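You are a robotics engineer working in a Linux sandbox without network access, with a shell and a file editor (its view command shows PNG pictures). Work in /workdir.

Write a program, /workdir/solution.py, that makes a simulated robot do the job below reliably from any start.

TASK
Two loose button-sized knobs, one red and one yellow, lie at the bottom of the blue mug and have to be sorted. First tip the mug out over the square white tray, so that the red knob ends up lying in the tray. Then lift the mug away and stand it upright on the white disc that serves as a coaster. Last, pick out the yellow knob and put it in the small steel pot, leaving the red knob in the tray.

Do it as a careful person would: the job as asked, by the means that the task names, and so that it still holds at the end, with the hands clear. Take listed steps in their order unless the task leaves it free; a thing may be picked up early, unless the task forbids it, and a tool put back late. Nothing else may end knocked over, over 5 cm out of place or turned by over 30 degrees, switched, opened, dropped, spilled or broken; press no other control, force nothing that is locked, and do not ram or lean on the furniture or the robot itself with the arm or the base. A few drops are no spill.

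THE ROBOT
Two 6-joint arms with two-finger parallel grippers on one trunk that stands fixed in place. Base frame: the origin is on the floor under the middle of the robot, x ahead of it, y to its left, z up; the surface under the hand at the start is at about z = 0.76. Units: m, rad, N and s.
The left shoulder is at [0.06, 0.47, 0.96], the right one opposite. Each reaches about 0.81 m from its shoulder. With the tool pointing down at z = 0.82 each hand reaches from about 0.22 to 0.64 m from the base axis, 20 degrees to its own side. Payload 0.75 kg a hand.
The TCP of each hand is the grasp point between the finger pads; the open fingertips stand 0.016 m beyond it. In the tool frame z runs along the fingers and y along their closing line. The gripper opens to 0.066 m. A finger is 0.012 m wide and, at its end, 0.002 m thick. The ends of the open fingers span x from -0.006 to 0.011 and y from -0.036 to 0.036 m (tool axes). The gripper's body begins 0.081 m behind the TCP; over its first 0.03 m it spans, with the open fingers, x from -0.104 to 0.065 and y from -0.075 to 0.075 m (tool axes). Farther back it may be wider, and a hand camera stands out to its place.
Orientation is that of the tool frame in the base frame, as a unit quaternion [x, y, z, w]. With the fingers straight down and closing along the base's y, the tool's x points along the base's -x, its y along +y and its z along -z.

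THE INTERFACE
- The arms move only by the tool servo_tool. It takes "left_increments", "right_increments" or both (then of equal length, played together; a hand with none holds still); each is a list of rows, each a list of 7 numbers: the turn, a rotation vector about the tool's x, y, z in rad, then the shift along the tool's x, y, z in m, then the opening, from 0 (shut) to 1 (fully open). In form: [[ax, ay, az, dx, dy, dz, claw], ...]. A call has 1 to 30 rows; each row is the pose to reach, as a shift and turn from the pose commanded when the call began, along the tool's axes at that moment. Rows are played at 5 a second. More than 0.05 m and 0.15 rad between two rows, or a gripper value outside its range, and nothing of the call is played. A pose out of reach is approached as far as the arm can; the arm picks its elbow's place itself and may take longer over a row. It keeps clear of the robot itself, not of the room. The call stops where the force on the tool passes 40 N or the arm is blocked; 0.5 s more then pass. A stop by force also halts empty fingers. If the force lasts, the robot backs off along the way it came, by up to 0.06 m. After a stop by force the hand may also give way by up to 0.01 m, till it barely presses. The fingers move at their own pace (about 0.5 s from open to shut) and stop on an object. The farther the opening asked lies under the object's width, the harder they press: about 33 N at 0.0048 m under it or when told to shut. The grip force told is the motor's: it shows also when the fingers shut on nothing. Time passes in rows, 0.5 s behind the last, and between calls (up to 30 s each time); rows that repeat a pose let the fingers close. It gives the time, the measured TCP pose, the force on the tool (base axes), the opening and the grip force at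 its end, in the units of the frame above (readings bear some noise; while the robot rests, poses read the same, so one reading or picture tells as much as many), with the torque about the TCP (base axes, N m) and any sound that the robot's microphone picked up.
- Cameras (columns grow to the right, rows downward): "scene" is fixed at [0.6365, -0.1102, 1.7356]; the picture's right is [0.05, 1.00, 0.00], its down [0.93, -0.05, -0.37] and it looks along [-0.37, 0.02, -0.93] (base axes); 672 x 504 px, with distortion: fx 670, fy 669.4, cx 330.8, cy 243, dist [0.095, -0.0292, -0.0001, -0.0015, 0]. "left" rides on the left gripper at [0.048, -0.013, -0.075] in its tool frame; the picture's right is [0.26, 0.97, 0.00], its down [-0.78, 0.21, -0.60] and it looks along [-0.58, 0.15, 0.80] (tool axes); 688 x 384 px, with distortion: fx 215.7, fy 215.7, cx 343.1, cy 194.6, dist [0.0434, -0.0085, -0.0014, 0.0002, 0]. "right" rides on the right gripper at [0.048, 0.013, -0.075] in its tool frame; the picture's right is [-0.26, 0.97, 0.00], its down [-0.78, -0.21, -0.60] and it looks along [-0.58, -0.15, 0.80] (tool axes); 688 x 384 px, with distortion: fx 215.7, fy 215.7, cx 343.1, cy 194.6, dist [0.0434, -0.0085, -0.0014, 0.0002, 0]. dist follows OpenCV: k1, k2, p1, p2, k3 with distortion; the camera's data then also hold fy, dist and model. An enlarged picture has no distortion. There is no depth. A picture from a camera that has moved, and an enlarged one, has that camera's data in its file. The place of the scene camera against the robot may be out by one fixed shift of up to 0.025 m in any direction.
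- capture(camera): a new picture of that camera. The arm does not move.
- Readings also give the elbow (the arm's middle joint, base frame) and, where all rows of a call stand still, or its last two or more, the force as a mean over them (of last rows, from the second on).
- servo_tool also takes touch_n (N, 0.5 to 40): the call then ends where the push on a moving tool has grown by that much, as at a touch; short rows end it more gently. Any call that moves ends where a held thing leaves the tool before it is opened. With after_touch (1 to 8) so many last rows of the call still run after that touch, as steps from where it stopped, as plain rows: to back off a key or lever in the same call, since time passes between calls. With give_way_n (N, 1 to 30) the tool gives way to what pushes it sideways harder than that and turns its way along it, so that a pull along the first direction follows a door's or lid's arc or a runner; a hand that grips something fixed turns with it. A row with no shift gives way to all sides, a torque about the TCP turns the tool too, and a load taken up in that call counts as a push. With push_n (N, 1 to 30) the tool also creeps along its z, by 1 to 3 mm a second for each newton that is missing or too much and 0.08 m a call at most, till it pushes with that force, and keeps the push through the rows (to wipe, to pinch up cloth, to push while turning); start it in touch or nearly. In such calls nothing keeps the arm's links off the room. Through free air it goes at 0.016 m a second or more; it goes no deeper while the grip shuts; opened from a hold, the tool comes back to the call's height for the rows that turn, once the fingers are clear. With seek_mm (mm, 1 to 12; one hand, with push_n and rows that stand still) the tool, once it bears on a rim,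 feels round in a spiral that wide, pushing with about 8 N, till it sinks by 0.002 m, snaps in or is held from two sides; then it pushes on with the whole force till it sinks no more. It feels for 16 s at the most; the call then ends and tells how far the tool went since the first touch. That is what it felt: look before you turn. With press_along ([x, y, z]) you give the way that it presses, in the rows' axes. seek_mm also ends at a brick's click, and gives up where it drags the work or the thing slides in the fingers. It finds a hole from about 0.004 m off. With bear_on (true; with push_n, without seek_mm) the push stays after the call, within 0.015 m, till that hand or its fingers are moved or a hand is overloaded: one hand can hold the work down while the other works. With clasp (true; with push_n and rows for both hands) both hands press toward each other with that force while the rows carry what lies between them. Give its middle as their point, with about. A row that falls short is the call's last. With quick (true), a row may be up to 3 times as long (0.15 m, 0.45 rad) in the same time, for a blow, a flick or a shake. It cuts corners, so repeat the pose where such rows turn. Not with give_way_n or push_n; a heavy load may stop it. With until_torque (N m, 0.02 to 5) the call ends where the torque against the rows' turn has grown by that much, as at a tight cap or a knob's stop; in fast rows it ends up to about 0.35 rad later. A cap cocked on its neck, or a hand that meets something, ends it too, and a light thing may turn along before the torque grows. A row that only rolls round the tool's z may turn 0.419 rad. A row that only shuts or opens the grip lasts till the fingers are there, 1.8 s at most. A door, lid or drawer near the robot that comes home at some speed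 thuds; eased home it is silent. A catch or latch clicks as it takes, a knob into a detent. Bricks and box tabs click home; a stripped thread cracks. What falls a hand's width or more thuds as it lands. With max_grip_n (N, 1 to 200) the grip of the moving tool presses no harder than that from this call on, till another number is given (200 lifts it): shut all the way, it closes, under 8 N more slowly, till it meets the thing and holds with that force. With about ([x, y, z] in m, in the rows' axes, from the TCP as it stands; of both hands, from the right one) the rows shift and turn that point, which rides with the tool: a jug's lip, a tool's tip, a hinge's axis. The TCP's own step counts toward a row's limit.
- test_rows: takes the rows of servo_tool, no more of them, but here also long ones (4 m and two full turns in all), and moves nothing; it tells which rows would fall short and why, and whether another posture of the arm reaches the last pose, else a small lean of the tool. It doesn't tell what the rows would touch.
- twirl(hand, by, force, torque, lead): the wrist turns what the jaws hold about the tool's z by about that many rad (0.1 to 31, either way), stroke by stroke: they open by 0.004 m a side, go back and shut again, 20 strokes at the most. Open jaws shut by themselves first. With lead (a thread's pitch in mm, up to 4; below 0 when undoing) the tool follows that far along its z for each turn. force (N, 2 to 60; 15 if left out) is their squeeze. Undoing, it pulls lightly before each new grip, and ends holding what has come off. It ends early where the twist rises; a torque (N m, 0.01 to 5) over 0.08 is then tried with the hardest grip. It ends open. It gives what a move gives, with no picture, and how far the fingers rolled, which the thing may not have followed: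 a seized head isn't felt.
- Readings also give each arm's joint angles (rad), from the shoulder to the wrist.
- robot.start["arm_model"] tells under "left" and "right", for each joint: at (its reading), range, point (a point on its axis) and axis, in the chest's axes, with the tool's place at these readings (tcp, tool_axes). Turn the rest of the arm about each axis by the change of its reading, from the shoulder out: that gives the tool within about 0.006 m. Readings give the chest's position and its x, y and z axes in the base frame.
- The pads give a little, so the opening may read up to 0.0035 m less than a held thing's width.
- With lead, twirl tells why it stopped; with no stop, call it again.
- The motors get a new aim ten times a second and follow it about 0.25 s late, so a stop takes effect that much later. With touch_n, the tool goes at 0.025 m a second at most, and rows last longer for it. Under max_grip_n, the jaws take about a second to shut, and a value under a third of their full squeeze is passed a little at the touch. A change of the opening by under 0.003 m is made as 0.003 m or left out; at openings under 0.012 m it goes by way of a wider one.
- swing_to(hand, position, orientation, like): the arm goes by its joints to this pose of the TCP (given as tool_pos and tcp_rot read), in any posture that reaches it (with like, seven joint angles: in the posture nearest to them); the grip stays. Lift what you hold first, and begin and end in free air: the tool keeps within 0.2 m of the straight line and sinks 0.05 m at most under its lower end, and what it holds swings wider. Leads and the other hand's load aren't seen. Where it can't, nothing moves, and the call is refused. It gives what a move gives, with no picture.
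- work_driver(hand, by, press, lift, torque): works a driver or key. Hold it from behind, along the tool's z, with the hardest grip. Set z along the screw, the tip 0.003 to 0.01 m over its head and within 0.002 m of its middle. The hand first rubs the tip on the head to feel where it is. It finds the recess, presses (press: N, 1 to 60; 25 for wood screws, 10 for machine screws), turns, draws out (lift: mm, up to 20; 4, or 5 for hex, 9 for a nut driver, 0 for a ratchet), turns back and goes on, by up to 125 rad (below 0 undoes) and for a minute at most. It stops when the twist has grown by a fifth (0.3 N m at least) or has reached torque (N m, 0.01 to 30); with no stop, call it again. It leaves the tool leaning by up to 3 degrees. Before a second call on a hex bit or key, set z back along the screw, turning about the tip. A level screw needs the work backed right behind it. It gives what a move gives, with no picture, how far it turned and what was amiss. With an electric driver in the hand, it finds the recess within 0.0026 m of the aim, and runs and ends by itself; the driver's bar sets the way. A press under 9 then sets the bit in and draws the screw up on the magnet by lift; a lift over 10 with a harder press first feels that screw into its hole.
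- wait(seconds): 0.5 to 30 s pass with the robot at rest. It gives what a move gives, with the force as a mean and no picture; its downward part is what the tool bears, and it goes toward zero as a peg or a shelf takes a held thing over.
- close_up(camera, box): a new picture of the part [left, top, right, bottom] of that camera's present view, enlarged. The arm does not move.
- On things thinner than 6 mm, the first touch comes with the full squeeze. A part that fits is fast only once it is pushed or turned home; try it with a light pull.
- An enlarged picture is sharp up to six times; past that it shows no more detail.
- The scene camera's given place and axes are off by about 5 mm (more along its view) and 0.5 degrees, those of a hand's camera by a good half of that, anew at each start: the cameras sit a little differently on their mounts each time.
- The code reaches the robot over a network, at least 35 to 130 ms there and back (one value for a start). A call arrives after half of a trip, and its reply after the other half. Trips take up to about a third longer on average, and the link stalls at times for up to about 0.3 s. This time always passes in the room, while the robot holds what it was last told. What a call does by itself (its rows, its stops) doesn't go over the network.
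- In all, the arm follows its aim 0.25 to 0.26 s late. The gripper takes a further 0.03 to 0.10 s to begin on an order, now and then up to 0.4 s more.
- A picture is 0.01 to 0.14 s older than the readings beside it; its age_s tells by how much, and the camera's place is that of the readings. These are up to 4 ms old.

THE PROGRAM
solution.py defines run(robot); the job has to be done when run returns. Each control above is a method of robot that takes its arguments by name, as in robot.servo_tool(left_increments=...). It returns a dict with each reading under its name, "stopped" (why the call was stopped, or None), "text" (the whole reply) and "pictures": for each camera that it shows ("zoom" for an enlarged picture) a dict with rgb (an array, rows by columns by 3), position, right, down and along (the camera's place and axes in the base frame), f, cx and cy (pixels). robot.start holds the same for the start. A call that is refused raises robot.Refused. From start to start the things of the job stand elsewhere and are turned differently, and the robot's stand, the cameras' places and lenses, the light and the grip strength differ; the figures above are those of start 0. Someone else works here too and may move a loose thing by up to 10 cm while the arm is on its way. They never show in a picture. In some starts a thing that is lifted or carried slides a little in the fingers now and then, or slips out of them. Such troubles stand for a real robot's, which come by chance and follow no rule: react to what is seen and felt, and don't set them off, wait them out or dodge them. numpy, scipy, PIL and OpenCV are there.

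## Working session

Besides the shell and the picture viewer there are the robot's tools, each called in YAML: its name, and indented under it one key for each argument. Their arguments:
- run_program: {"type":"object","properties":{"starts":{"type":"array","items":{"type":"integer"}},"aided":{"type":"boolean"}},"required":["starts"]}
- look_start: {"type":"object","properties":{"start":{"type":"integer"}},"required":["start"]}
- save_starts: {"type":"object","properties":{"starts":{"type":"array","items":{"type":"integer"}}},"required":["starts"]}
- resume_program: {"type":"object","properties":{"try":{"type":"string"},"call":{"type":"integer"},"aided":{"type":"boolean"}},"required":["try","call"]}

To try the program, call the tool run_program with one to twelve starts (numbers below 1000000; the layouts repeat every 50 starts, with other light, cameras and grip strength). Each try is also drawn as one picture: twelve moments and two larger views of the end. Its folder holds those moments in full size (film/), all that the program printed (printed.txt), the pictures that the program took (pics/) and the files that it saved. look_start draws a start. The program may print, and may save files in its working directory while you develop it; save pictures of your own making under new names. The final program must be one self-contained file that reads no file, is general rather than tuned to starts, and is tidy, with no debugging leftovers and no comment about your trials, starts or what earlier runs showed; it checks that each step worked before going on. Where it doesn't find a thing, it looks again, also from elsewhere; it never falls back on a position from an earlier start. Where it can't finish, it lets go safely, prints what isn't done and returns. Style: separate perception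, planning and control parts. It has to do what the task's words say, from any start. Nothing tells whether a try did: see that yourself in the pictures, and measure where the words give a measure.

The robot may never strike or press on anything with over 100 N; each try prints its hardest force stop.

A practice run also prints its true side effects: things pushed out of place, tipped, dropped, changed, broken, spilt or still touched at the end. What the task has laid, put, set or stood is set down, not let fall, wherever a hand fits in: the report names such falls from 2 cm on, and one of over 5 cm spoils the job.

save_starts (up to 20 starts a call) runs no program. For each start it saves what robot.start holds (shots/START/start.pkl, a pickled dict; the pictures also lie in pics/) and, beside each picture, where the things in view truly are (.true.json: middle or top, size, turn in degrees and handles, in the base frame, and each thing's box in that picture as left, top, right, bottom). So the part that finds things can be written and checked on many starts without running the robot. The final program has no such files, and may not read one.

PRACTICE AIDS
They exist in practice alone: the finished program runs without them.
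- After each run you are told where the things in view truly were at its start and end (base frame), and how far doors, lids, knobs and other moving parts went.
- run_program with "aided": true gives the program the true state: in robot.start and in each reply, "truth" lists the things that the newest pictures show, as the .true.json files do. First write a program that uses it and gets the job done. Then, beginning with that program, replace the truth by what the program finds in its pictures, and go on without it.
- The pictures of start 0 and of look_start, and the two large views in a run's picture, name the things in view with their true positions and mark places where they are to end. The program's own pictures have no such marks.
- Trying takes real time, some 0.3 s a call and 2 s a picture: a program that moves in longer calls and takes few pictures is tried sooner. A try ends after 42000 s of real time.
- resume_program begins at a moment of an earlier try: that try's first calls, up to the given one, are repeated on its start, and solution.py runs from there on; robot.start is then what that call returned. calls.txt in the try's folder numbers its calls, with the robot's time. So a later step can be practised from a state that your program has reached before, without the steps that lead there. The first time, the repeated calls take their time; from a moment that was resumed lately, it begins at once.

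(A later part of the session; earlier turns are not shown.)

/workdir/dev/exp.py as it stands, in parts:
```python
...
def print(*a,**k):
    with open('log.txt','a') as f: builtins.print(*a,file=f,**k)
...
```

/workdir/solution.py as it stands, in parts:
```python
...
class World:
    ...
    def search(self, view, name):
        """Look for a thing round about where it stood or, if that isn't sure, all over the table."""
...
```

View /tmp/z2014.png

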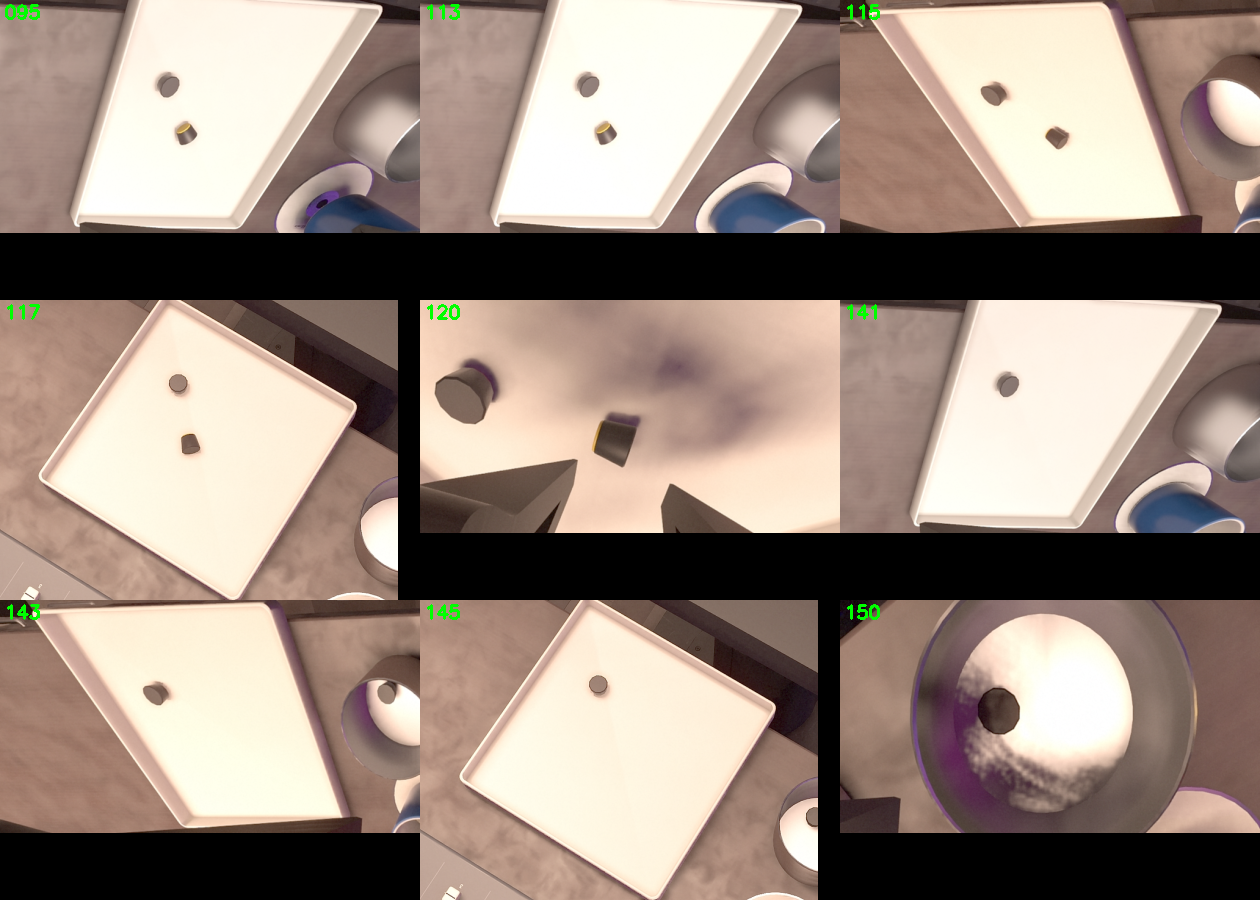

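run_program:
  starts: [3001,3002,3004,3005,3006,3008,3009,3010,3013,3015,3030,3032]

```text
start 3001: the program ran to its end; ended at 241 s after 136 calls; force stops 0; side effects: none; picture: runs/065_start3001/film.png
truly, at the start (base frame, m): mug middle [0.402, -0.286, 0.807], turned 97.0 degrees; badge tub middle [0.37, -0.04, 0.775], turned -90.0 degrees; spare knob middle [0.405, -0.315, 0.775], turned 97.0 degrees; badge tub top [0.37, -0.04, 0.763], turned -90.0 degrees; blank disc middle [0.43, 0.17, 0.761], turned -90.0 degrees; spare knob middle [0.403, -0.293, 0.775], turned 97.0 degrees; cleaning pot middle [0.303, 0.218, 0.803], turned 17.0 degrees; cassette recorder stop key middle [0.53, 0.093, 0.819], slid to -0.0 (shut 0.0, open 0.003); cassette recorder forward key middle [0.53, 0.124, 0.819], slid to -0.0 (shut 0.0, open 0.003); cassette recorder rewind key middle [0.53, 0.155, 0.819], slid to -0.0 (shut 0.0, open 0.003); mixer second channel fader middle [0.554, -0.069, 0.829], slid to 0.0 (shut 0.0, open 0.066); cassette recorder play key middle [0.53, 0.186, 0.819], slid to -0.0 (shut 0.0, open 0.003); cassette recorder level knob middle [0.583, 0.099, 0.825], turned to 135.0 degrees (shut 0.0, open 270.0); mixer first channel fader middle [0.587, -0.015, 0.829], slid to 0.033 (shut 0.0, open 0.066); cassette recorder record key middle [0.53, 0.217, 0.819], slid to -0.0 (shut 0.0, open 0.003); mixer third channel fader middle [0.554, -0.123, 0.829], slid to 0.0 (shut 0.0, open 0.066)
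truly, at the end (base frame, m): mug middle [0.441, 0.151, 0.809], turned -58.0 degrees; badge tub middle [0.37, -0.04, 0.775], turned -90.0 degrees; spare knob middle [0.272, 0.056, 0.773], turned 4.0 degrees; badge tub top [0.37, -0.04, 0.763], turned -90.0 degrees; blank disc middle [0.431, 0.169, 0.761], turned -90.0 degrees; spare knob middle [0.303, 0.223, 0.773], turned -119.0 degrees; cleaning pot middle [0.303, 0.218, 0.803], turned 17.0 degrees
truly, parts that move: cassette recorder stop key slides from 0 (shut) to 3 (open) mm: -0 at the start, -0 to -0 on the way, -0 at the end; cassette recorder forward key slides from 0 (shut) to 3 (open) mm: -0 at the start, -0 to -0 on the way, -0 at the end; cassette recorder rewind key slides from 0 (shut) to 3 (open) mm: -0 at the start, -0 to -0 on the way, -0 at the end; mixer second channel fader slides from 0 (shut) to 66 (open) mm: 0 at the start, 0 to 0 on the way, 0 at the end; cassette recorder play key slides from 0 (shut) to 3 (open) mm: -0 at the start, -0 to -0 on the way, -0 at the end; cassette recorder level knob turns from 0 (shut) to 270 (open) degrees: 135 at the start, 135 to 135 on the way, 135 at the end; mixer first channel fader slides from 0 (shut) to 66 (open) mm: 33 at the start, 33 to 33 on the way, 33 at the end; cassette recorder record key slides from 0 (shut) to 3 (open) mm: -0 at the start, -0 to -0 on the way, -0 at the end

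start 3002: the program ran to its end; ended at 239 s after 145 calls; force stops 0; side effects: none; picture: runs/065_start3002/film.png
truly, at the start (base frame, m): mug middle [0.338, -0.292, 0.807], turned 69.0 degrees; badge tub middle [0.37, -0.09, 0.775], turned -90.0 degrees; spare knob middle [0.328, -0.319, 0.775], turned 69.0 degrees; badge tub top [0.37, -0.09, 0.763], turned -90.0 degrees; blank disc middle [0.43, 0.12, 0.761], turned -90.0 degrees; spare knob middle [0.336, -0.299, 0.775], turned 69.0 degrees; cleaning pot middle [0.331, 0.274, 0.803], turned 168.0 degrees; cassette recorder stop key middle [0.53, 0.043, 0.819], slid to -0.0 (shut 0.0, open 0.003); cassette recorder forward key middle [0.53, 0.074, 0.819], slid to -0.0 (shut 0.0, open 0.003); cassette recorder rewind key middle [0.53, 0.105, 0.819], slid to -0.0 (shut 0.0, open 0.003); cassette recorder play key middle [0.53, 0.136, 0.819], slid to -0.0 (shut 0.0, open 0.003); mixer sixth channel fader middle [0.554, -0.335, 0.829], slid to 0.0 (shut 0.0, open 0.066); cassette recorder record key middle [0.53, 0.167, 0.819], slid to -0.0 (shut 0.0, open 0.003); mixer fifth channel fader middle [0.554, -0.281, 0.829], slid to 0.0 (shut 0.0, open 0.066); cassette recorder level knob middle [0.583, 0.049, 0.825], turned to 135.0 degrees (shut 0.0, open 270.0); mixer fourth channel fader middle [0.554, -0.227, 0.829], slid to 0.0 (shut 0.0, open 0.066)
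truly, at the end (base frame, m): mug middle [0.427, 0.134, 0.809], turned 89.0 degrees; badge tub middle [0.37, -0.09, 0.775], turned -90.0 degrees; spare knob middle [0.427, -0.092, 0.772], turned 5.0 degrees; badge tub top [0.37, -0.09, 0.763], turned -90.0 degrees; blank disc middle [0.431, 0.119, 0.761], turned -90.0 degrees; spare knob middle [0.359, 0.281, 0.773], turned 48.0 degrees; cleaning pot middle [0.331, 0.274, 0.803], turned 168.0 degrees
truly, parts that move: cassette recorder stop key slides from 0 (shut) to 3 (open) mm: -0 at the start, -0 to -0 on the way, -0 at the end; cassette recorder forward key slides from 0 (shut) to 3 (open) mm: -0 at the start, -0 to -0 on the way, -0 at the end; cassette recorder rewind key slides from 0 (shut) to 3 (open) mm: -0 at the start, -0 to -0 on the way, -0 at the end; cassette recorder play key slides from 0 (shut) to 3 (open) mm: -0 at the start, -0 to -0 on the way, -0 at the end; mixer sixth channel fader slides from 0 (shut) to 66 (open) mm: 0 at the start, 0 to 0 on the way, 0 at the end; cassette recorder record key slides from 0 (shut) to 3 (open) mm: -0 at the start, -0 to -0 on the way, -0 at the end; mixer fifth channel fader slides from 0 (shut) to 66 (open) mm: 0 at the start, 0 to 0 on the way, 0 at the end; cassette recorder level knob turns from 0 (shut) to 270 (open) degrees: 135 at the start, 135 to 135 on the way, 135 at the end

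start 3004: the program ran to its end; ended at 249 s after 143 calls; force stops 2, the hardest at 40 N; side effects: none; picture: runs/065_start3004/film.png
truly, at the start (base frame, m): mug middle [0.367, -0.353, 0.807], turned -4.0 degrees; badge tub middle [0.351, -0.062, 0.775], turned -7.0 degrees; spare knob middle [0.338, -0.351, 0.775], turned -4.0 degrees; badge tub top [0.351, -0.062, 0.763], turned -7.0 degrees; blank disc middle [0.427, 0.21, 0.761], turned -90.0 degrees; spare knob middle [0.36, -0.353, 0.775], turned -4.0 degrees; cleaning pot middle [0.301, 0.151, 0.803], turned 86.0 degrees; cassette recorder stop key middle [0.53, 0.093, 0.819], slid to -0.0 (shut 0.0, open 0.003); cassette recorder forward key middle [0.53, 0.124, 0.819], slid to -0.0 (shut 0.0, open 0.003); mixer second channel fader middle [0.554, -0.069, 0.829], slid to 0.0 (shut 0.0, open 0.066); cassette recorder rewind key middle [0.53, 0.155, 0.819], slid to -0.0 (shut 0.0, open 0.003); mixer first channel fader middle [0.587, -0.015, 0.829], slid to 0.033 (shut 0.0, open 0.066); cassette recorder level knob middle [0.583, 0.099, 0.825], turned to 135.0 degrees (shut 0.0, open 270.0); cassette recorder play key middle [0.53, 0.186, 0.819], slid to -0.0 (shut 0.0, open 0.003); mixer third channel fader middle [0.554, -0.123, 0.829], slid to 0.0 (shut 0.0, open 0.066); cassette recorder record key middle [0.53, 0.217, 0.819], slid to -0.0 (shut 0.0, open 0.003)
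truly, at the end (base frame, m): mug middle [0.424, 0.224, 0.809], turned 91.0 degrees; badge tub middle [0.372, -0.127, 0.775], turned -7.0 degrees; spare knob middle [0.278, -0.221, 0.773], turned 54.0 degrees; badge tub top [0.372, -0.127, 0.763], turned -7.0 degrees; blank disc middle [0.427, 0.21, 0.761], turned -90.0 degrees; spare knob middle [0.291, 0.156, 0.773], turned -87.0 degrees; cleaning pot middle [0.301, 0.15, 0.803], turned 86.0 degrees
truly, parts that move: cassette recorder stop key slides from 0 (shut) to 3 (open) mm: -0 at the start, -0 to -0 on the way, -0 at the end; cassette recorder forward key slides from 0 (shut) to 3 (open) mm: -0 at the start, -0 to -0 on the way, -0 at the end; mixer second channel fader slides from 0 (shut) to 66 (open) mm: 0 at the start, 0 to 0 on the way, 0 at the end; cassette recorder rewind key slides from 0 (shut) to 3 (open) mm: -0 at the start, -0 to -0 on the way, -0 at the end; mixer first channel fader slides from 0 (shut) to 66 (open) mm: 33 at the start, 33 to 33 on the way, 33 at the end; cassette recorder level knob turns from 0 (shut) to 270 (open) degrees: 135 at the start, 135 to 135 on the way, 135 at the end; cassette recorder play key slides from 0 (shut) to 3 (open) mm: -0 at the start, -0 to -0 on the way, -0 at the end; mixer third channel fader slides from 0 (shut) to 66 (open) mm: 0 at the start, 0 to 0 on the way, 0 at the end

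start 3005: the program ran to its end; ended at 199 s after 127 calls; force stops 0; side effects: none; picture: runs/065_start3005/film.png
truly, at the start (base frame, m): mug middle [0.334, -0.342, 0.807], turned -79.0 degrees; badge tub middle [0.377, -0.121, 0.775], turned -3.0 degrees; spare knob middle [0.328, -0.313, 0.775], turned -79.0 degrees; badge tub top [0.377, -0.121, 0.763], turned -3.0 degrees; blank disc middle [0.415, 0.156, 0.761], turned 5.0 degrees; spare knob middle [0.332, -0.335, 0.775], turned -79.0 degrees; cleaning pot middle [0.273, 0.186, 0.803], turned 5.0 degrees; cassette recorder stop key middle [0.53, 0.043, 0.819], slid to -0.0 (shut 0.0, open 0.003); cassette recorder forward key middle [0.53, 0.074, 0.819], slid to -0.0 (shut 0.0, open 0.003); cassette recorder rewind key middle [0.53, 0.105, 0.819], slid to -0.0 (shut 0.0, open 0.003); mixer sixth channel fader middle [0.554, -0.335, 0.829], slid to 0.0 (shut 0.0, open 0.066); cassette recorder play key middle [0.53, 0.136, 0.819], slid to -0.0 (shut 0.0, open 0.003); mixer fifth channel fader middle [0.554, -0.281, 0.829], slid to 0.0 (shut 0.0, open 0.066); mixer second channel fader middle [0.554, -0.119, 0.829], slid to 0.0 (shut 0.0, open 0.066); cassette recorder level knob middle [0.583, 0.049, 0.825], turned to 135.0 degrees (shut 0.0, open 270.0); cassette recorder record key middle [0.53, 0.167, 0.819], slid to -0.0 (shut 0.0, open 0.003)
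truly, at the end (base frame, m): mug middle [0.403, 0.163, 0.809], turned 125.0 degrees; badge tub middle [0.377, -0.121, 0.775], turned -3.0 degrees; spare knob middle [0.35, -0.093, 0.773], turned -148.0 degrees; badge tub top [0.377, -0.121, 0.763], turned -3.0 degrees; blank disc middle [0.416, 0.155, 0.761], turned 5.0 degrees; spare knob middle [0.258, 0.21, 0.773], turned 64.0 degrees; cleaning pot middle [0.273, 0.186, 0.803], turned 5.0 degrees
truly, parts that move: cassette recorder stop key slides from 0 (shut) to 3 (open) mm: -0 at the start, -0 to -0 on the way, -0 at the end; cassette recorder forward key slides from 0 (shut) to 3 (open) mm: -0 at the start, -0 to -0 on the way, -0 at the end; cassette recorder rewind key slides from 0 (shut) to 3 (open) mm: -0 at the start, -0 to -0 on the way, -0 at the end; mixer sixth channel fader slides from 0 (shut) to 66 (open) mm: 0 at the start, 0 to 0 on the way, 0 at the end; cassette recorder play key slides from 0 (shut) to 3 (open) mm: -0 at the start, -0 to -0 on the way, -0 at the end; mixer fifth channel fader slides from 0 (shut) to 66 (open) mm: 0 at the start, 0 to 0 on the way, 0 at the end; mixer second channel fader slides from 0 (shut) to 66 (open) mm: 0 at the start, 0 to 0 on the way, 0 at the end; cassette recorder level knob turns from 0 (shut) to 270 (open) degrees: 135 at the start, 135 to 135 on the way, 135 at the end

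start 3006: the program ran to its end; ended at 280 s after 179 calls; force stops 0; side effects: none; picture: runs/065_start3006/film.png
truly, at the start (base frame, m): mug middle [0.353, -0.292, 0.807], turned 55.0 degrees; badge tub middle [0.371, -0.072, 0.775], turned 92.0 degrees; spare knob middle [0.337, -0.316, 0.775], turned 55.0 degrees; badge tub top [0.371, -0.072, 0.763], turned 92.0 degrees; blank disc middle [0.43, 0.17, 0.761], turned -90.0 degrees; spare knob middle [0.349, -0.298, 0.775], turned 55.0 degrees; cleaning pot middle [0.31, 0.291, 0.803], turned -168.0 degrees; cassette recorder stop key middle [0.53, 0.093, 0.819], slid to -0.0 (shut 0.0, open 0.003); mixer fifth channel fader middle [0.554, -0.231, 0.829], slid to 0.0 (shut 0.0, open 0.066); mixer fourth channel fader middle [0.554, -0.177, 0.829], slid to 0.0 (shut 0.0, open 0.066); mixer sixth channel fader middle [0.554, -0.285, 0.829], slid to 0.0 (shut 0.0, open 0.066); cassette recorder forward key middle [0.53, 0.124, 0.819], slid to -0.0 (shut 0.0, open 0.003); cassette recorder rewind key middle [0.53, 0.155, 0.819], slid to -0.0 (shut 0.0, open 0.003); mixer third channel fader middle [0.554, -0.123, 0.829], slid to 0.0 (shut 0.0, open 0.066); mixer second channel fader middle [0.554, -0.069, 0.829], slid to 0.0 (shut 0.0, open 0.066); cassette recorder play key middle [0.53, 0.186, 0.819], slid to -0.0 (shut 0.0, open 0.003)
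truly, at the end (base frame, m): mug middle [0.429, 0.173, 0.809], turned 131.0 degrees; badge tub middle [0.371, -0.072, 0.775], turned 92.0 degrees; spare knob middle [0.473, -0.036, 0.773], turned 133.0 degrees; badge tub top [0.371, -0.072, 0.763], turned 92.0 degrees; blank disc middle [0.437, 0.164, 0.761], turned -90.0 degrees; spare knob middle [0.288, 0.313, 0.777], turned 77.0 degrees; cleaning pot middle [0.31, 0.291, 0.803], turned -168.0 degrees
truly, parts that move: cassette recorder stop key slides from 0 (shut) to 3 (open) mm: -0 at the start, -0 to -0 on the way, -0 at the end; mixer fifth channel fader slides from 0 (shut) to 66 (open) mm: 0 at the start, 0 to 0 on the way, 0 at the end; mixer fourth channel fader slides from 0 (shut) to 66 (open) mm: 0 at the start, 0 to 0 on the way, 0 at the end; mixer sixth channel fader slides from 0 (shut) to 66 (open) mm: 0 at the start, 0 to 0 on the way, 0 at the end; cassette recorder forward key slides from 0 (shut) to 3 (open) mm: -0 at the start, -0 to -0 on the way, -0 at the end; cassette recorder rewind key slides from 0 (shut) to 3 (open) mm: -0 at the start, -0 to -0 on the way, -0 at the end; mixer third channel fader slides from 0 (shut) to 66 (open) mm: 0 at the start, 0 to 0 on the way, 0 at the end; mixer second channel fader slides from 0 (shut) to 66 (open) mm: 0 at the start, 0 to 0 on the way, 0 at the end
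Trying again: the mug is off the middle of the disc.

start 3008: the program ran to its end; ended at 221 s after 132 calls; force stops 0; side effects: none; picture: runs/065_start3008/film.png
truly, at the start (base frame, m): mug middle [0.448, -0.278, 0.807], turned -148.0 degrees; badge tub middle [0.348, -0.047, 0.775], turned -71.0 degrees; spare knob middle [0.472, -0.262, 0.775], turned -148.0 degrees; badge tub top [0.348, -0.047, 0.763], turned -71.0 degrees; blank disc middle [0.43, 0.22, 0.761], turned -90.0 degrees; spare knob middle [0.454, -0.274, 0.775], turned -148.0 degrees; cleaning pot middle [0.293, 0.218, 0.803], turned -98.0 degrees; mixer fifth channel fader middle [0.554, -0.181, 0.829], slid to 0.0 (shut 0.0, open 0.066); mixer fourth channel fader middle [0.554, -0.127, 0.829], slid to 0.0 (shut 0.0, open 0.066); mixer sixth channel fader middle [0.554, -0.235, 0.829], slid to 0.0 (shut 0.0, open 0.066); mixer third channel fader middle [0.554, -0.073, 0.829], slid to 0.0 (shut 0.0, open 0.066); cassette recorder stop key middle [0.53, 0.143, 0.819], slid to -0.0 (shut 0.0, open 0.003); mixer second channel fader middle [0.554, -0.019, 0.829], slid to 0.0 (shut 0.0, open 0.066); cassette recorder forward key middle [0.53, 0.174, 0.819], slid to -0.0 (shut 0.0, open 0.003); cassette recorder rewind key middle [0.53, 0.205, 0.819], slid to -0.0 (shut 0.0, open 0.003); mixer first channel fader middle [0.587, 0.035, 0.829], slid to 0.033 (shut 0.0, open 0.066)
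truly, at the end (base frame, m): mug middle [0.422, 0.232, 0.809], turned 123.0 degrees; badge tub middle [0.348, -0.047, 0.775], turned -71.0 degrees; spare knob middle [0.398, -0.078, 0.772], turned 103.0 degrees; badge tub top [0.348, -0.047, 0.763], turned -71.0 degrees; blank disc middle [0.431, 0.219, 0.761], turned -90.0 degrees; spare knob middle [0.285, 0.222, 0.773], turned -150.0 degrees; cleaning pot middle [0.292, 0.217, 0.803], turned -98.0 degrees
truly, parts that move: mixer fifth channel fader slides from 0 (shut) to 66 (open) mm: 0 at the start, 0 to 0 on the way, 0 at the end; mixer fourth channel fader slides from 0 (shut) to 66 (open) mm: 0 at the start, 0 to 0 on the way, 0 at the end; mixer sixth channel fader slides from 0 (shut) to 66 (open) mm: 0 at the start, 0 to 0 on the way, 0 at the end; mixer third channel fader slides from 0 (shut) to 66 (open) mm: 0 at the start, 0 to 0 on the way, 0 at the end; cassette recorder stop key slides from 0 (shut) to 3 (open) mm: -0 at the start, -0 to -0 on the way, -0 at the end; mixer second channel fader slides from 0 (shut) to 66 (open) mm: 0 at the start, 0 to 0 on the way, 0 at the end; cassette recorder forward key slides from 0 (shut) to 3 (open) mm: -0 at the start, -0 to -0 on the way, -0 at the end; cassette recorder rewind key slides from 0 (shut) to 3 (open) mm: -0 at the start, -0 to -0 on the way, -0 at the end

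start 3009: the program ran to its end; ended at 207 s after 132 calls; force stops 0; side effects: none; picture: runs/065_start3009/film.png
truly, at the start (base frame, m): mug middle [0.462, -0.264, 0.807], turned -103.0 degrees; badge tub middle [0.359, -0.031, 0.775], turned -2.0 degrees; spare knob middle [0.468, -0.236, 0.775], turned -103.0 degrees; badge tub top [0.359, -0.031, 0.763], turned -2.0 degrees; blank disc middle [0.43, 0.22, 0.761], turned -90.0 degrees; spare knob middle [0.464, -0.258, 0.775], turned -103.0 degrees; cleaning pot middle [0.306, 0.251, 0.803], turned -156.0 degrees; cassette recorder stop key middle [0.53, 0.143, 0.819], slid to -0.0 (shut 0.0, open 0.003); cassette recorder forward key middle [0.53, 0.174, 0.819], slid to -0.0 (shut 0.0, open 0.003); cassette recorder rewind key middle [0.53, 0.205, 0.819], slid to -0.0 (shut 0.0, open 0.003); mixer fourth channel fader middle [0.554, -0.127, 0.829], slid to 0.0 (shut 0.0, open 0.066); mixer fifth channel fader middle [0.554, -0.181, 0.829], slid to 0.0 (shut 0.0, open 0.066); cassette recorder play key middle [0.53, 0.236, 0.819], slid to -0.0 (shut 0.0, open 0.003); mixer third channel fader middle [0.554, -0.073, 0.829], slid to 0.0 (shut 0.0, open 0.066); mixer sixth channel fader middle [0.554, -0.235, 0.829], slid to 0.0 (shut 0.0, open 0.066); cassette recorder record key middle [0.53, 0.267, 0.819], slid to -0.0 (shut 0.0, open 0.003)
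truly, at the end (base frame, m): mug middle [0.422, 0.239, 0.809], turned 99.0 degrees; badge tub middle [0.357, 0.032, 0.775], turned -2.0 degrees; spare knob middle [0.255, 0.025, 0.773], turned -50.0 degrees; badge tub top [0.357, 0.032, 0.763], turned -2.0 degrees; blank disc middle [0.434, 0.219, 0.761], turned -90.0 degrees; spare knob middle [0.293, 0.276, 0.773], turned 146.0 degrees; cleaning pot middle [0.306, 0.251, 0.803], turned -156.0 degrees
truly, parts that move: cassette recorder stop key slides from 0 (shut) to 3 (open) mm: -0 at the start, -0 to -0 on the way, -0 at the end; cassette recorder forward key slides from 0 (shut) to 3 (open) mm: -0 at the start, -0 to -0 on the way, -0 at the end; cassette recorder rewind key slides from 0 (shut) to 3 (open) mm: -0 at the start, -0 to -0 on the way, -0 at the end; mixer fourth channel fader slides from 0 (shut) to 66 (open) mm: 0 at the start, 0 to 0 on the way, 0 at the end; mixer fifth channel fader slides from 0 (shut) to 66 (open) mm: 0 at the start, 0 to 0 on the way, 0 at the end; cassette recorder play key slides from 0 (shut) to 3 (open) mm: -0 at the start, -0 to -0 on the way, -0 at the end; mixer third channel fader slides from 0 (shut) to 66 (open) mm: 0 at the start, 0 to 0 on the way, 0 at the end; mixer sixth channel fader slides from 0 (shut) to 66 (open) mm: 0 at the start, 0 to 0 on the way, 0 at the end

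start 3010: the program ran to its end; ended at 233 s after 135 calls; force stops 0; side effects: none; picture: runs/065_start3010/film.png
truly, at the start (base frame, m): mug middle [0.382, -0.313, 0.807], turned 87.0 degrees; badge tub middle [0.356, -0.048, 0.775], turned 83.0 degrees; spare knob middle [0.38, -0.342, 0.775], turned 87.0 degrees; badge tub top [0.356, -0.048, 0.763], turned 83.0 degrees; blank disc middle [0.419, 0.176, 0.761], turned 177.0 degrees; spare knob middle [0.381, -0.32, 0.775], turned 87.0 degrees; cleaning pot middle [0.289, 0.312, 0.803], turned 72.0 degrees; mixer sixth channel fader middle [0.554, -0.285, 0.829], slid to 0.0 (shut 0.0, open 0.066); cassette recorder stop key middle [0.53, 0.093, 0.819], slid to -0.0 (shut 0.0, open 0.003); cassette recorder forward key middle [0.53, 0.124, 0.819], slid to -0.0 (shut 0.0, open 0.003); mixer fifth channel fader middle [0.554, -0.231, 0.829], slid to 0.0 (shut 0.0, open 0.066); cassette recorder rewind key middle [0.53, 0.155, 0.819], slid to -0.0 (shut 0.0, open 0.003); cassette recorder play key middle [0.53, 0.186, 0.819], slid to -0.0 (shut 0.0, open 0.003); mixer fourth channel fader middle [0.554, -0.177, 0.829], slid to 0.0 (shut 0.0, open 0.066); cassette recorder record key middle [0.53, 0.217, 0.819], slid to -0.0 (shut 0.0, open 0.003); cassette recorder level knob middle [0.583, 0.099, 0.825], turned to 135.0 degrees (shut 0.0, open 270.0)
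truly, at the end (base frame, m): mug middle [0.405, 0.172, 0.809], turned 164.0 degrees; badge tub middle [0.343, -0.02, 0.775], turned 83.0 degrees; spare knob middle [0.394, -0.022, 0.773], turned -100.0 degrees; badge tub top [0.343, -0.02, 0.763], turned 83.0 degrees; blank disc middle [0.419, 0.174, 0.761], turned 177.0 degrees; spare knob middle [0.269, 0.328, 0.773], turned -120.0 degrees; cleaning pot middle [0.289, 0.312, 0.803], turned 72.0 degrees
truly, parts that move: mixer sixth channel fader slides from 0 (shut) to 66 (open) mm: 0 at the start, 0 to 0 on the way, 0 at the end; cassette recorder stop key slides from 0 (shut) to 3 (open) mm: -0 at the start, -0 to -0 on the way, -0 at the end; cassette recorder forward key slides from 0 (shut) to 3 (open) mm: -0 at the start, -0 to -0 on the way, -0 at the end; mixer fifth channel fader slides from 0 (shut) to 66 (open) mm: 0 at the start, 0 to 0 on the way, 0 at the end; cassette recorder rewind key slides from 0 (shut) to 3 (open) mm: -0 at the start, -0 to -0 on the way, -0 at the end; cassette recorder play key slides from 0 (shut) to 3 (open) mm: -0 at the start, -0 to -0 on the way, -0 at the end; mixer fourth channel fader slides from 0 (shut) to 66 (open) mm: 0 at the start, 0 to 0 on the way, 0 at the end; cassette recorder record key slides from 0 (shut) to 3 (open) mm: -0 at the start, -0 to -0 on the way, -0 at the end

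start 3013: the program ran to its end; ended at 231 s after 134 calls; force stops 0; side effects: none; picture: runs/065_start3013/film.png
truly, at the start (base frame, m): mug middle [0.348, -0.168, 0.807], turned 163.0 degrees; badge tub middle [0.37, 0.06, 0.775], turned -90.0 degrees; spare knob middle [0.375, -0.176, 0.775], turned 163.0 degrees; badge tub top [0.37, 0.06, 0.763], turned -90.0 degrees; blank disc middle [0.43, 0.27, 0.761], turned -90.0 degrees; spare knob middle [0.354, -0.17, 0.775], turned 163.0 degrees; cleaning pot middle [0.279, 0.389, 0.803], turned 132.0 degrees; mixer fourth channel fader middle [0.554, -0.077, 0.829], slid to 0.0 (shut 0.0, open 0.066); mixer third channel fader middle [0.554, -0.023, 0.829], slid to 0.0 (shut 0.0, open 0.066); mixer fifth channel fader middle [0.554, -0.131, 0.829], slid to 0.0 (shut 0.0, open 0.066); mixer second channel fader middle [0.554, 0.031, 0.829], slid to 0.0 (shut 0.0, open 0.066); cassette recorder stop key middle [0.53, 0.193, 0.819], slid to -0.0 (shut 0.0, open 0.003); cassette recorder forward key middle [0.53, 0.224, 0.819], slid to -0.0 (shut 0.0, open 0.003); mixer sixth channel fader middle [0.554, -0.185, 0.829], slid to 0.0 (shut 0.0, open 0.066); cassette recorder rewind key middle [0.53, 0.255, 0.819], slid to -0.0 (shut 0.0, open 0.003); cassette recorder play key middle [0.53, 0.286, 0.819], slid to -0.0 (shut 0.0, open 0.003)
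truly, at the end (base frame, m): mug middle [0.415, 0.264, 0.809], turned 179.0 degrees; badge tub middle [0.37, 0.06, 0.775], turned -90.0 degrees; spare knob middle [0.361, 0.087, 0.773], turned -166.0 degrees; badge tub top [0.37, 0.06, 0.763], turned -90.0 degrees; blank disc middle [0.43, 0.27, 0.761], turned -90.0 degrees; spare knob middle [0.275, 0.386, 0.773], turned 26.0 degrees; cleaning pot middle [0.279, 0.389, 0.803], turned 132.0 degrees
truly, parts that move: mixer fourth channel fader slides from 0 (shut) to 66 (open) mm: 0 at the start, 0 to 0 on the way, 0 at the end; mixer third channel fader slides from 0 (shut) to 66 (open) mm: 0 at the start, 0 to 0 on the way, 0 at the end; mixer fifth channel fader slides from 0 (shut) to 66 (open) mm: 0 at the start, 0 to 0 on the way, 0 at the end; mixer second channel fader slides from 0 (shut) to 66 (open) mm: 0 at the start, 0 to 0 on the way, 0 at the end; cassette recorder stop key slides from 0 (shut) to 3 (open) mm: -0 at the start, -0 to -0 on the way, -0 at the end; cassette recorder forward key slides from 0 (shut) to 3 (open) mm: -0 at the start, -0 to -0 on the way, -0 at the end; mixer sixth channel fader slides from 0 (shut) to 66 (open) mm: 0 at the start, 0 to 0 on the way, 0 at the end; cassette recorder rewind key slides from 0 (shut) to 3 (open) mm: -0 at the start, -0 to -0 on the way, -0 at the end

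start 3015: the program ran to its end; ended at 216 s after 130 calls; force stops 0; side effects: none; picture: runs/065_start3015/film.png
truly, at the start (base frame, m): mug middle [0.389, -0.319, 0.807], turned -1.0 degrees; badge tub middle [0.334, -0.1, 0.775], turned 7.0 degrees; badge tub top [0.334, -0.1, 0.763], turned 7.0 degrees; blank disc middle [0.43, 0.17, 0.761], turned -90.0 degrees; spare knob middle [0.382, -0.319, 0.775], turned -1.0 degrees; cleaning pot middle [0.306, 0.27, 0.803], turned 106.0 degrees; cassette recorder stop key middle [0.53, 0.093, 0.819], slid to -0.0 (shut 0.0, open 0.003); cassette recorder forward key middle [0.53, 0.124, 0.819], slid to -0.0 (shut 0.0, open 0.003); cassette recorder rewind key middle [0.53, 0.155, 0.819], slid to -0.0 (shut 0.0, open 0.003); cassette recorder play key middle [0.53, 0.186, 0.819], slid to -0.0 (shut 0.0, open 0.003); mixer second channel fader middle [0.554, -0.069, 0.829], slid to 0.0 (shut 0.0, open 0.066); cassette recorder level knob middle [0.583, 0.099, 0.825], turned to 135.0 degrees (shut 0.0, open 270.0); cassette recorder record key middle [0.53, 0.217, 0.819], slid to -0.0 (shut 0.0, open 0.003); mixer first channel fader middle [0.587, -0.015, 0.829], slid to 0.033 (shut 0.0, open 0.066); mixer third channel fader middle [0.554, -0.123, 0.829], slid to 0.0 (shut 0.0, open 0.066); mixer fifth channel fader middle [0.554, -0.231, 0.829], slid to 0.0 (shut 0.0, open 0.066)
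truly, at the end (base frame, m): mug middle [0.413, 0.166, 0.809], turned 165.0 degrees; badge tub middle [0.334, -0.1, 0.775], turned 7.0 degrees; spare knob middle [0.414, -0.104, 0.773], turned 149.0 degrees; badge tub top [0.334, -0.1, 0.763], turned 7.0 degrees; blank disc middle [0.43, 0.17, 0.761], turned -90.0 degrees; spare knob middle [0.285, 0.283, 0.773], turned -114.0 degrees; cleaning pot middle [0.306, 0.27, 0.803], turned 106.0 degrees
truly, parts that move: cassette recorder stop key slides from 0 (shut) to 3 (open) mm: -0 at the start, -0 to -0 on the way, -0 at the end; cassette recorder forward key slides from 0 (shut) to 3 (open) mm: -0 at the start, -0 to -0 on the way, -0 at the end; cassette recorder rewind key slides from 0 (shut) to 3 (open) mm: -0 at the start, -0 to -0 on the way, -0 at the end; cassette recorder play key slides from 0 (shut) to 3 (open) mm: -0 at the start, -0 to -0 on the way, -0 at the end; mixer second channel fader slides from 0 (shut) to 66 (open) mm: 0 at the start, 0 to 0 on the way, 0 at the end; cassette recorder level knob turns from 0 (shut) to 270 (open) degrees: 135 at the start, 135 to 135 on the way, 135 at the end; cassette recorder record key slides from 0 (shut) to 3 (open) mm: -0 at the start, -0 to -0 on the way, -0 at the end; mixer first channel fader slides from 0 (shut) to 66 (open) mm: 33 at the start, 33 to 33 on the way, 33 at the end

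start 3030: the program ran to its end; ended at 220 s after 134 calls; force stops 0; side effects: none; picture: runs/065_start3030/film.png
truly, at the start (base frame, m): mug middle [0.421, -0.308, 0.807], turned -51.0 degrees; badge tub middle [0.328, -0.065, 0.775], turned 2.0 degrees; spare knob middle [0.403, -0.286, 0.775], turned -51.0 degrees; badge tub top [0.328, -0.065, 0.763], turned 2.0 degrees; blank disc middle [0.43, 0.12, 0.761], turned -90.0 degrees; spare knob middle [0.417, -0.303, 0.775], turned -51.0 degrees; cleaning pot middle [0.279, 0.128, 0.803], turned -94.0 degrees; cassette recorder stop key middle [0.53, 0.043, 0.819], slid to -0.0 (shut 0.0, open 0.003); cassette recorder forward key middle [0.53, 0.074, 0.819], slid to -0.0 (shut 0.0, open 0.003); cassette recorder rewind key middle [0.53, 0.105, 0.819], slid to -0.0 (shut 0.0, open 0.003); cassette recorder play key middle [0.53, 0.136, 0.819], slid to -0.0 (shut 0.0, open 0.003); mixer fourth channel fader middle [0.554, -0.227, 0.829], slid to 0.0 (shut 0.0, open 0.066); mixer third channel fader middle [0.554, -0.173, 0.829], slid to 0.0 (shut 0.0, open 0.066); cassette recorder record key middle [0.53, 0.167, 0.819], slid to -0.0 (shut 0.0, open 0.003); mixer fifth channel fader middle [0.554, -0.281, 0.829], slid to 0.0 (shut 0.0, open 0.066); mixer second channel fader middle [0.554, -0.119, 0.829], slid to 0.0 (shut 0.0, open 0.066)
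truly, at the end (base frame, m): mug middle [0.415, 0.134, 0.809], turned 112.0 degrees; badge tub middle [0.328, -0.065, 0.775], turned 2.0 degrees; spare knob middle [0.365, -0.047, 0.772], turned 34.0 degrees; badge tub top [0.328, -0.065, 0.763], turned 2.0 degrees; blank disc middle [0.431, 0.119, 0.761], turned -90.0 degrees; spare knob middle [0.28, 0.129, 0.773], turned -49.0 degrees; cleaning pot middle [0.279, 0.128, 0.803], turned -94.0 degrees
truly, parts that move: cassette recorder stop key slides from 0 (shut) to 3 (open) mm: -0 at the start, -0 to -0 on the way, -0 at the end; cassette recorder forward key slides from 0 (shut) to 3 (open) mm: -0 at the start, -0 to -0 on the way, -0 at the end; cassette recorder rewind key slides from 0 (shut) to 3 (open) mm: -0 at the start, -0 to -0 on the way, -0 at the end; cassette recorder play key slides from 0 (shut) to 3 (open) mm: -0 at the start, -0 to -0 on the way, -0 at the end; mixer fourth channel fader slides from 0 (shut) to 66 (open) mm: 0 at the start, 0 to 0 on the way, 0 at the end; mixer third channel fader slides from 0 (shut) to 66 (open) mm: 0 at the start, 0 to 0 on the way, 0 at the end; cassette recorder record key slides from 0 (shut) to 3 (open) mm: -0 at the start, -0 to -0 on the way, -0 at the end; mixer fifth channel fader slides from 0 (shut) to 66 (open) mm: 0 at the start, 0 to 0 on the way, 0 at the end

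start 3032: the program ran to its end; ended at 216 s after 133 calls; force stops 0; side effects: none; picture: runs/065_start3032/film.png
truly, at the start (base frame, m): mug middle [0.411, -0.289, 0.807], turned 26.0 degrees; badge tub middle [0.358, -0.084, 0.775], turned -94.0 degrees; spare knob middle [0.385, -0.302, 0.775], turned 26.0 degrees; badge tub top [0.358, -0.084, 0.763], turned -94.0 degrees; blank disc middle [0.43, 0.12, 0.761], turned -90.0 degrees; spare knob middle [0.405, -0.292, 0.775], turned 26.0 degrees; cleaning pot middle [0.275, 0.119, 0.803], turned -10.0 degrees; cassette recorder stop key middle [0.53, 0.043, 0.819], slid to -0.0 (shut 0.0, open 0.003); mixer sixth channel fader middle [0.554, -0.335, 0.829], slid to 0.0 (shut 0.0, open 0.066); cassette recorder forward key middle [0.53, 0.074, 0.819], slid to -0.0 (shut 0.0, open 0.003); cassette recorder rewind key middle [0.53, 0.105, 0.819], slid to -0.0 (shut 0.0, open 0.003); mixer fifth channel fader middle [0.554, -0.281, 0.829], slid to 0.0 (shut 0.0, open 0.066); cassette recorder play key middle [0.53, 0.136, 0.819], slid to -0.0 (shut 0.0, open 0.003); mixer fourth channel fader middle [0.554, -0.227, 0.829], slid to 0.0 (shut 0.0, open 0.066); mixer second channel fader middle [0.554, -0.119, 0.829], slid to 0.0 (shut 0.0, open 0.066); cassette recorder record key middle [0.53, 0.167, 0.819], slid to -0.0 (shut 0.0, open 0.003)
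truly, at the end (base frame, m): mug middle [0.425, 0.131, 0.809], turned 105.0 degrees; badge tub middle [0.358, -0.084, 0.775], turned -94.0 degrees; spare knob middle [0.268, -0.152, 0.773], turned 177.0 degrees; badge tub top [0.358, -0.084, 0.763], turned -94.0 degrees; blank disc middle [0.431, 0.119, 0.761], turned -90.0 degrees; spare knob middle [0.271, 0.117, 0.773], turned -46.0 degrees; cleaning pot middle [0.275, 0.119, 0.803], turned -10.0 degrees
truly, parts that move: cassette recorder stop key slides from 0 (shut) to 3 (open) mm: -0 at the start, -0 to -0 on the way, -0 at the end; mixer sixth channel fader slides from 0 (shut) to 66 (open) mm: 0 at the start, 0 to 0 on the way, 0 at the end; cassette recorder forward key slides from 0 (shut) to 3 (open) mm: -0 at the start, -0 to -0 on the way, -0 at the end; cassette recorder rewind key slides from 0 (shut) to 3 (open) mm: -0 at the start, -0 to -0 on the way, -0 at the end; mixer fifth channel fader slides from 0 (shut) to 66 (open) mm: 0 at the start, 0 to 0 on the way, 0 at the end; cassette recorder play key slides from 0 (shut) to 3 (open) mm: -0 at the start, -0 to -0 on the way, -0 at the end; mixer fourth channel fader slides from 0 (shut) to 66 (open) mm: 0 at the start, 0 to 0 on the way, 0 at the end; mixer second channel fader slides from 0 (shut) to 66 (open) mm: 0 at the start, 0 to 0 on the way, 0 at the end
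```

```bash
cd /workdir && python3 - <<'EOF'
import cv2,numpy as np,glob
rows=[]
for s in(3004,3009):
    F=sorted(glob.glob('runs/065_start%d/pics/*scene.png'%s));print(s,[f[-13:-10] for f in F])
    ims=[]
    for f in F[:8]:
        im=cv2.resize(cv2.imread(f),(320,240),interpolation=cv2.INTER_AREA);cv2.putText(im,'%d %s'%(s,f[-13:-10]),(4,18),0,.6,(0,255,0),2);ims.append(im)
    while len(ims)<8: ims.append(ims[0]*0)
    rows+=[np.hstack(ims[:4]),np.hstack(ims[4:])]
cv2.imwrite('/tmp/trays.png',np.vstack(rows))
EOF
grep -n -iE "stop|force" runs/065_start3004/calls.txt | head; head -5 runs/065_start3004/calls.txt
```

```text
3004 ['000', '003', '011', '012', '017', '038', '043', '071', '075', '097', '103', '115', '117', '122', '141', '142', '153', '158']
3009 ['000', '003', '011', '012', '017', '038', '043', '069', '073', '090', '095', '097', '111', '113', '118', '129', '130', '140', '145']
1 2.8 s servo_tool
2 4.2 s servo_tool
3 4.3 s capture
4 7.1 s capture
5 7.8 s capture
```

View /tmp/trays.png

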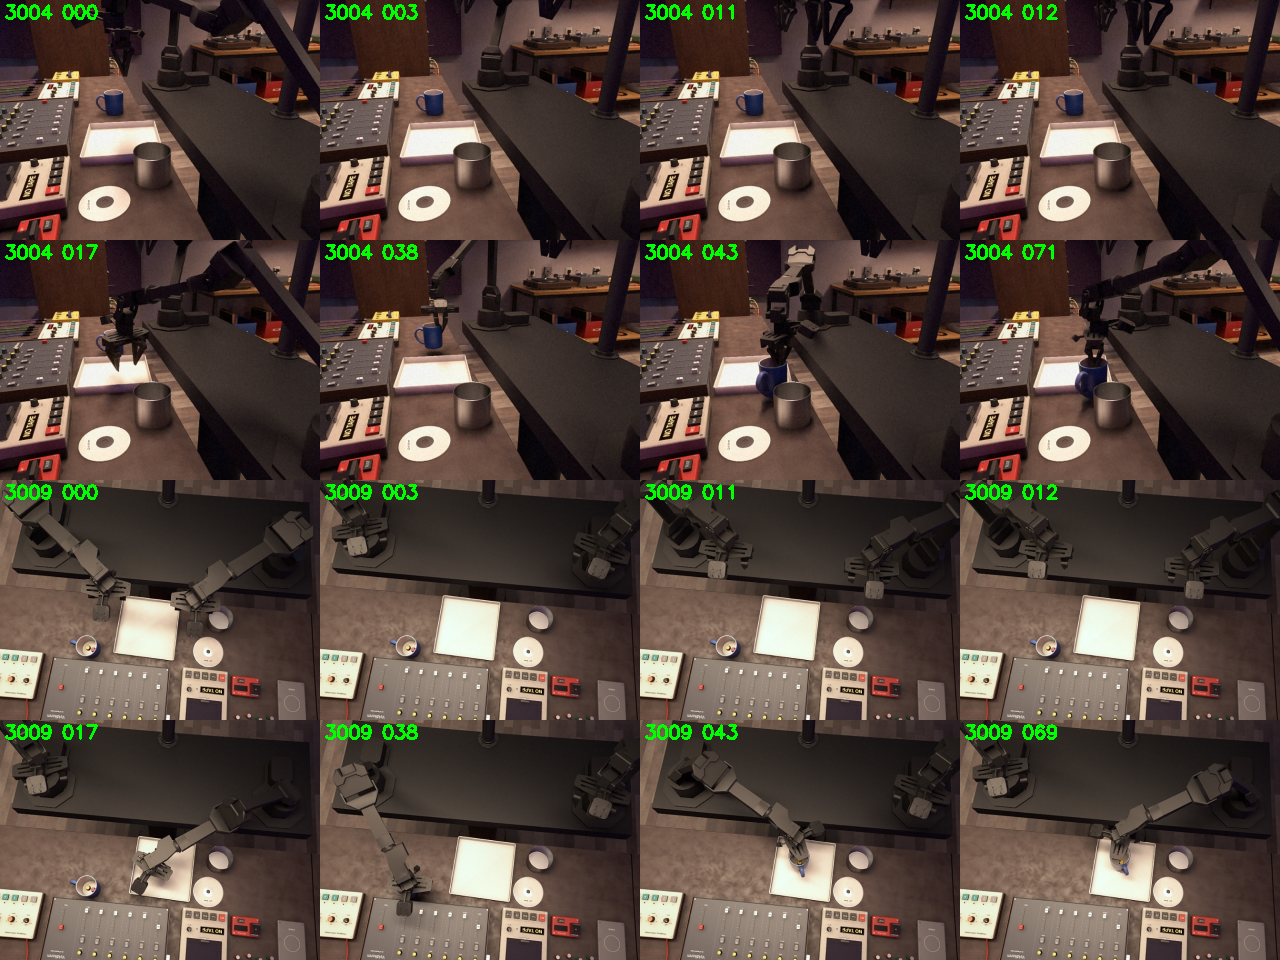

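View /workdir/runs/065_start3006/film.png

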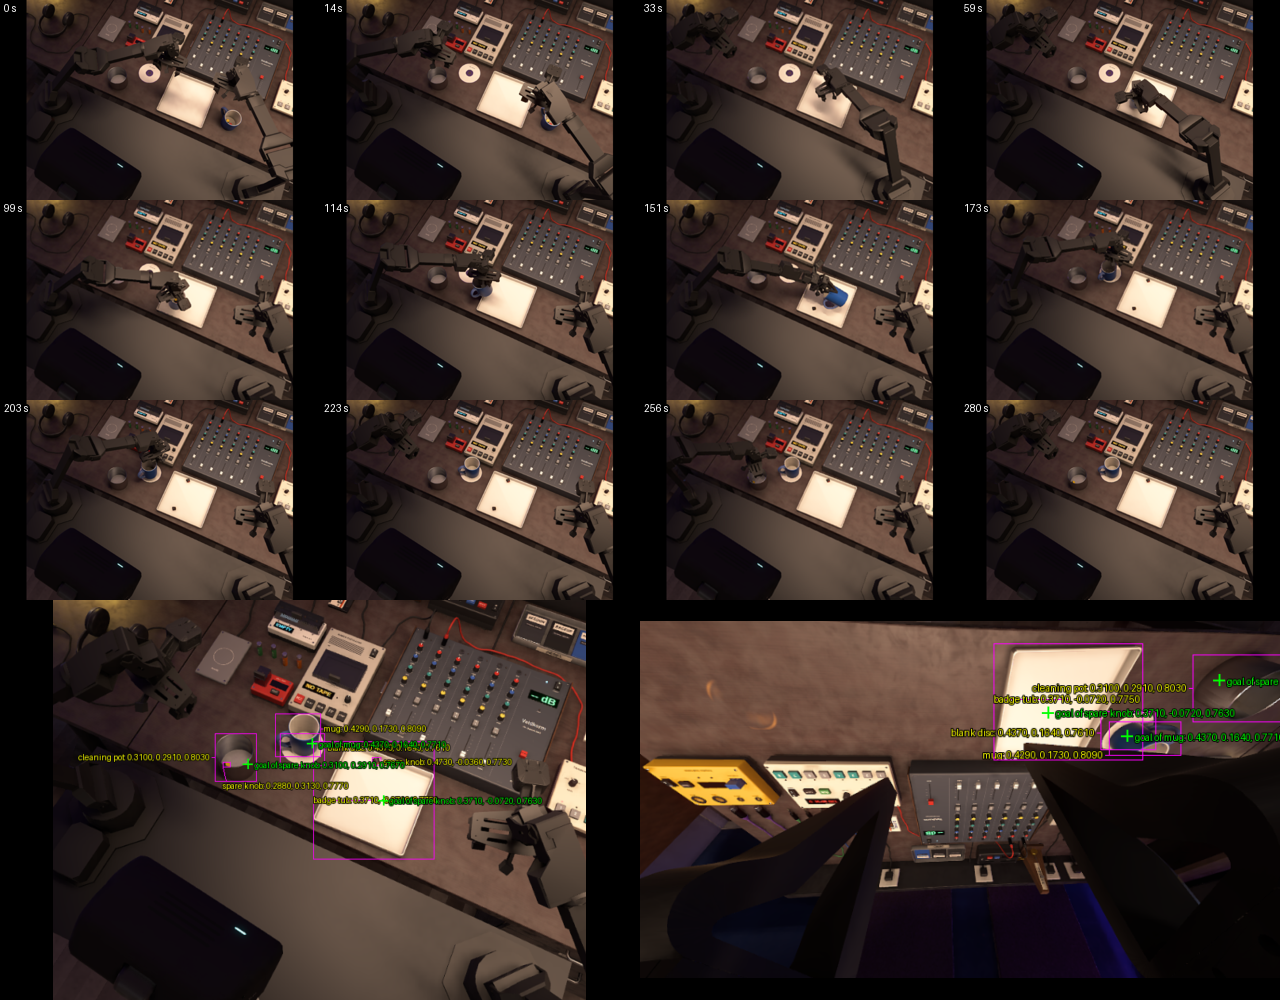

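```bash
cd /workdir && cmp solution.py dev/final_v4.py && cmp solution.py runs/065_start3032/solution.py && echo same && python3 - <<'EOF'
import ast,re,collections
s=open('solution.py').read();t=ast.parse(s)
words=collections.Counter(re.findall(r'[A-Za-z_]\w*',s))
defs=[n.name for n in ast.walk(t) if isinstance(n,(ast.FunctionDef,ast.ClassDef))]+[x.id for n in t.body if isinstance(n,ast.Assign) for g in n.targets for x in ast.walk(g) if isinstance(x,ast.Name)]
print('unused:',[d for d in defs if words[d]<2 and d not in('run','__init__')])
print('lines',len(s.splitlines()),'longest',max(map(len,s.splitlines())))
print([l.strip() for l in s.splitlines() if re.search(r'\bprint\(|^import|^from',l)])
print([l.strip()[:90] for l in s.splitlines() if re.search(r'(#|""").*\b(trial|start \d|debug|TODO|earlier run)',l,re.I)])
EOF
```

```text
same
unused: []
lines 2356 longest 120
['import copy', 'import itertools', 'from collections import Counter, namedtuple', 'import cv2', 'import numpy as np', 'from scipy.linalg import block_diag', 'from scipy.spatial.transform import Rotation', 'print("Trying again: %s." % setback)', 'print("Stopping: %s. Not done: %s." % (failure, "; ".join(job.to_do) or "draw the hands back"))', 'print("The hands could not be cleared: %s." % second)']
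[]
```

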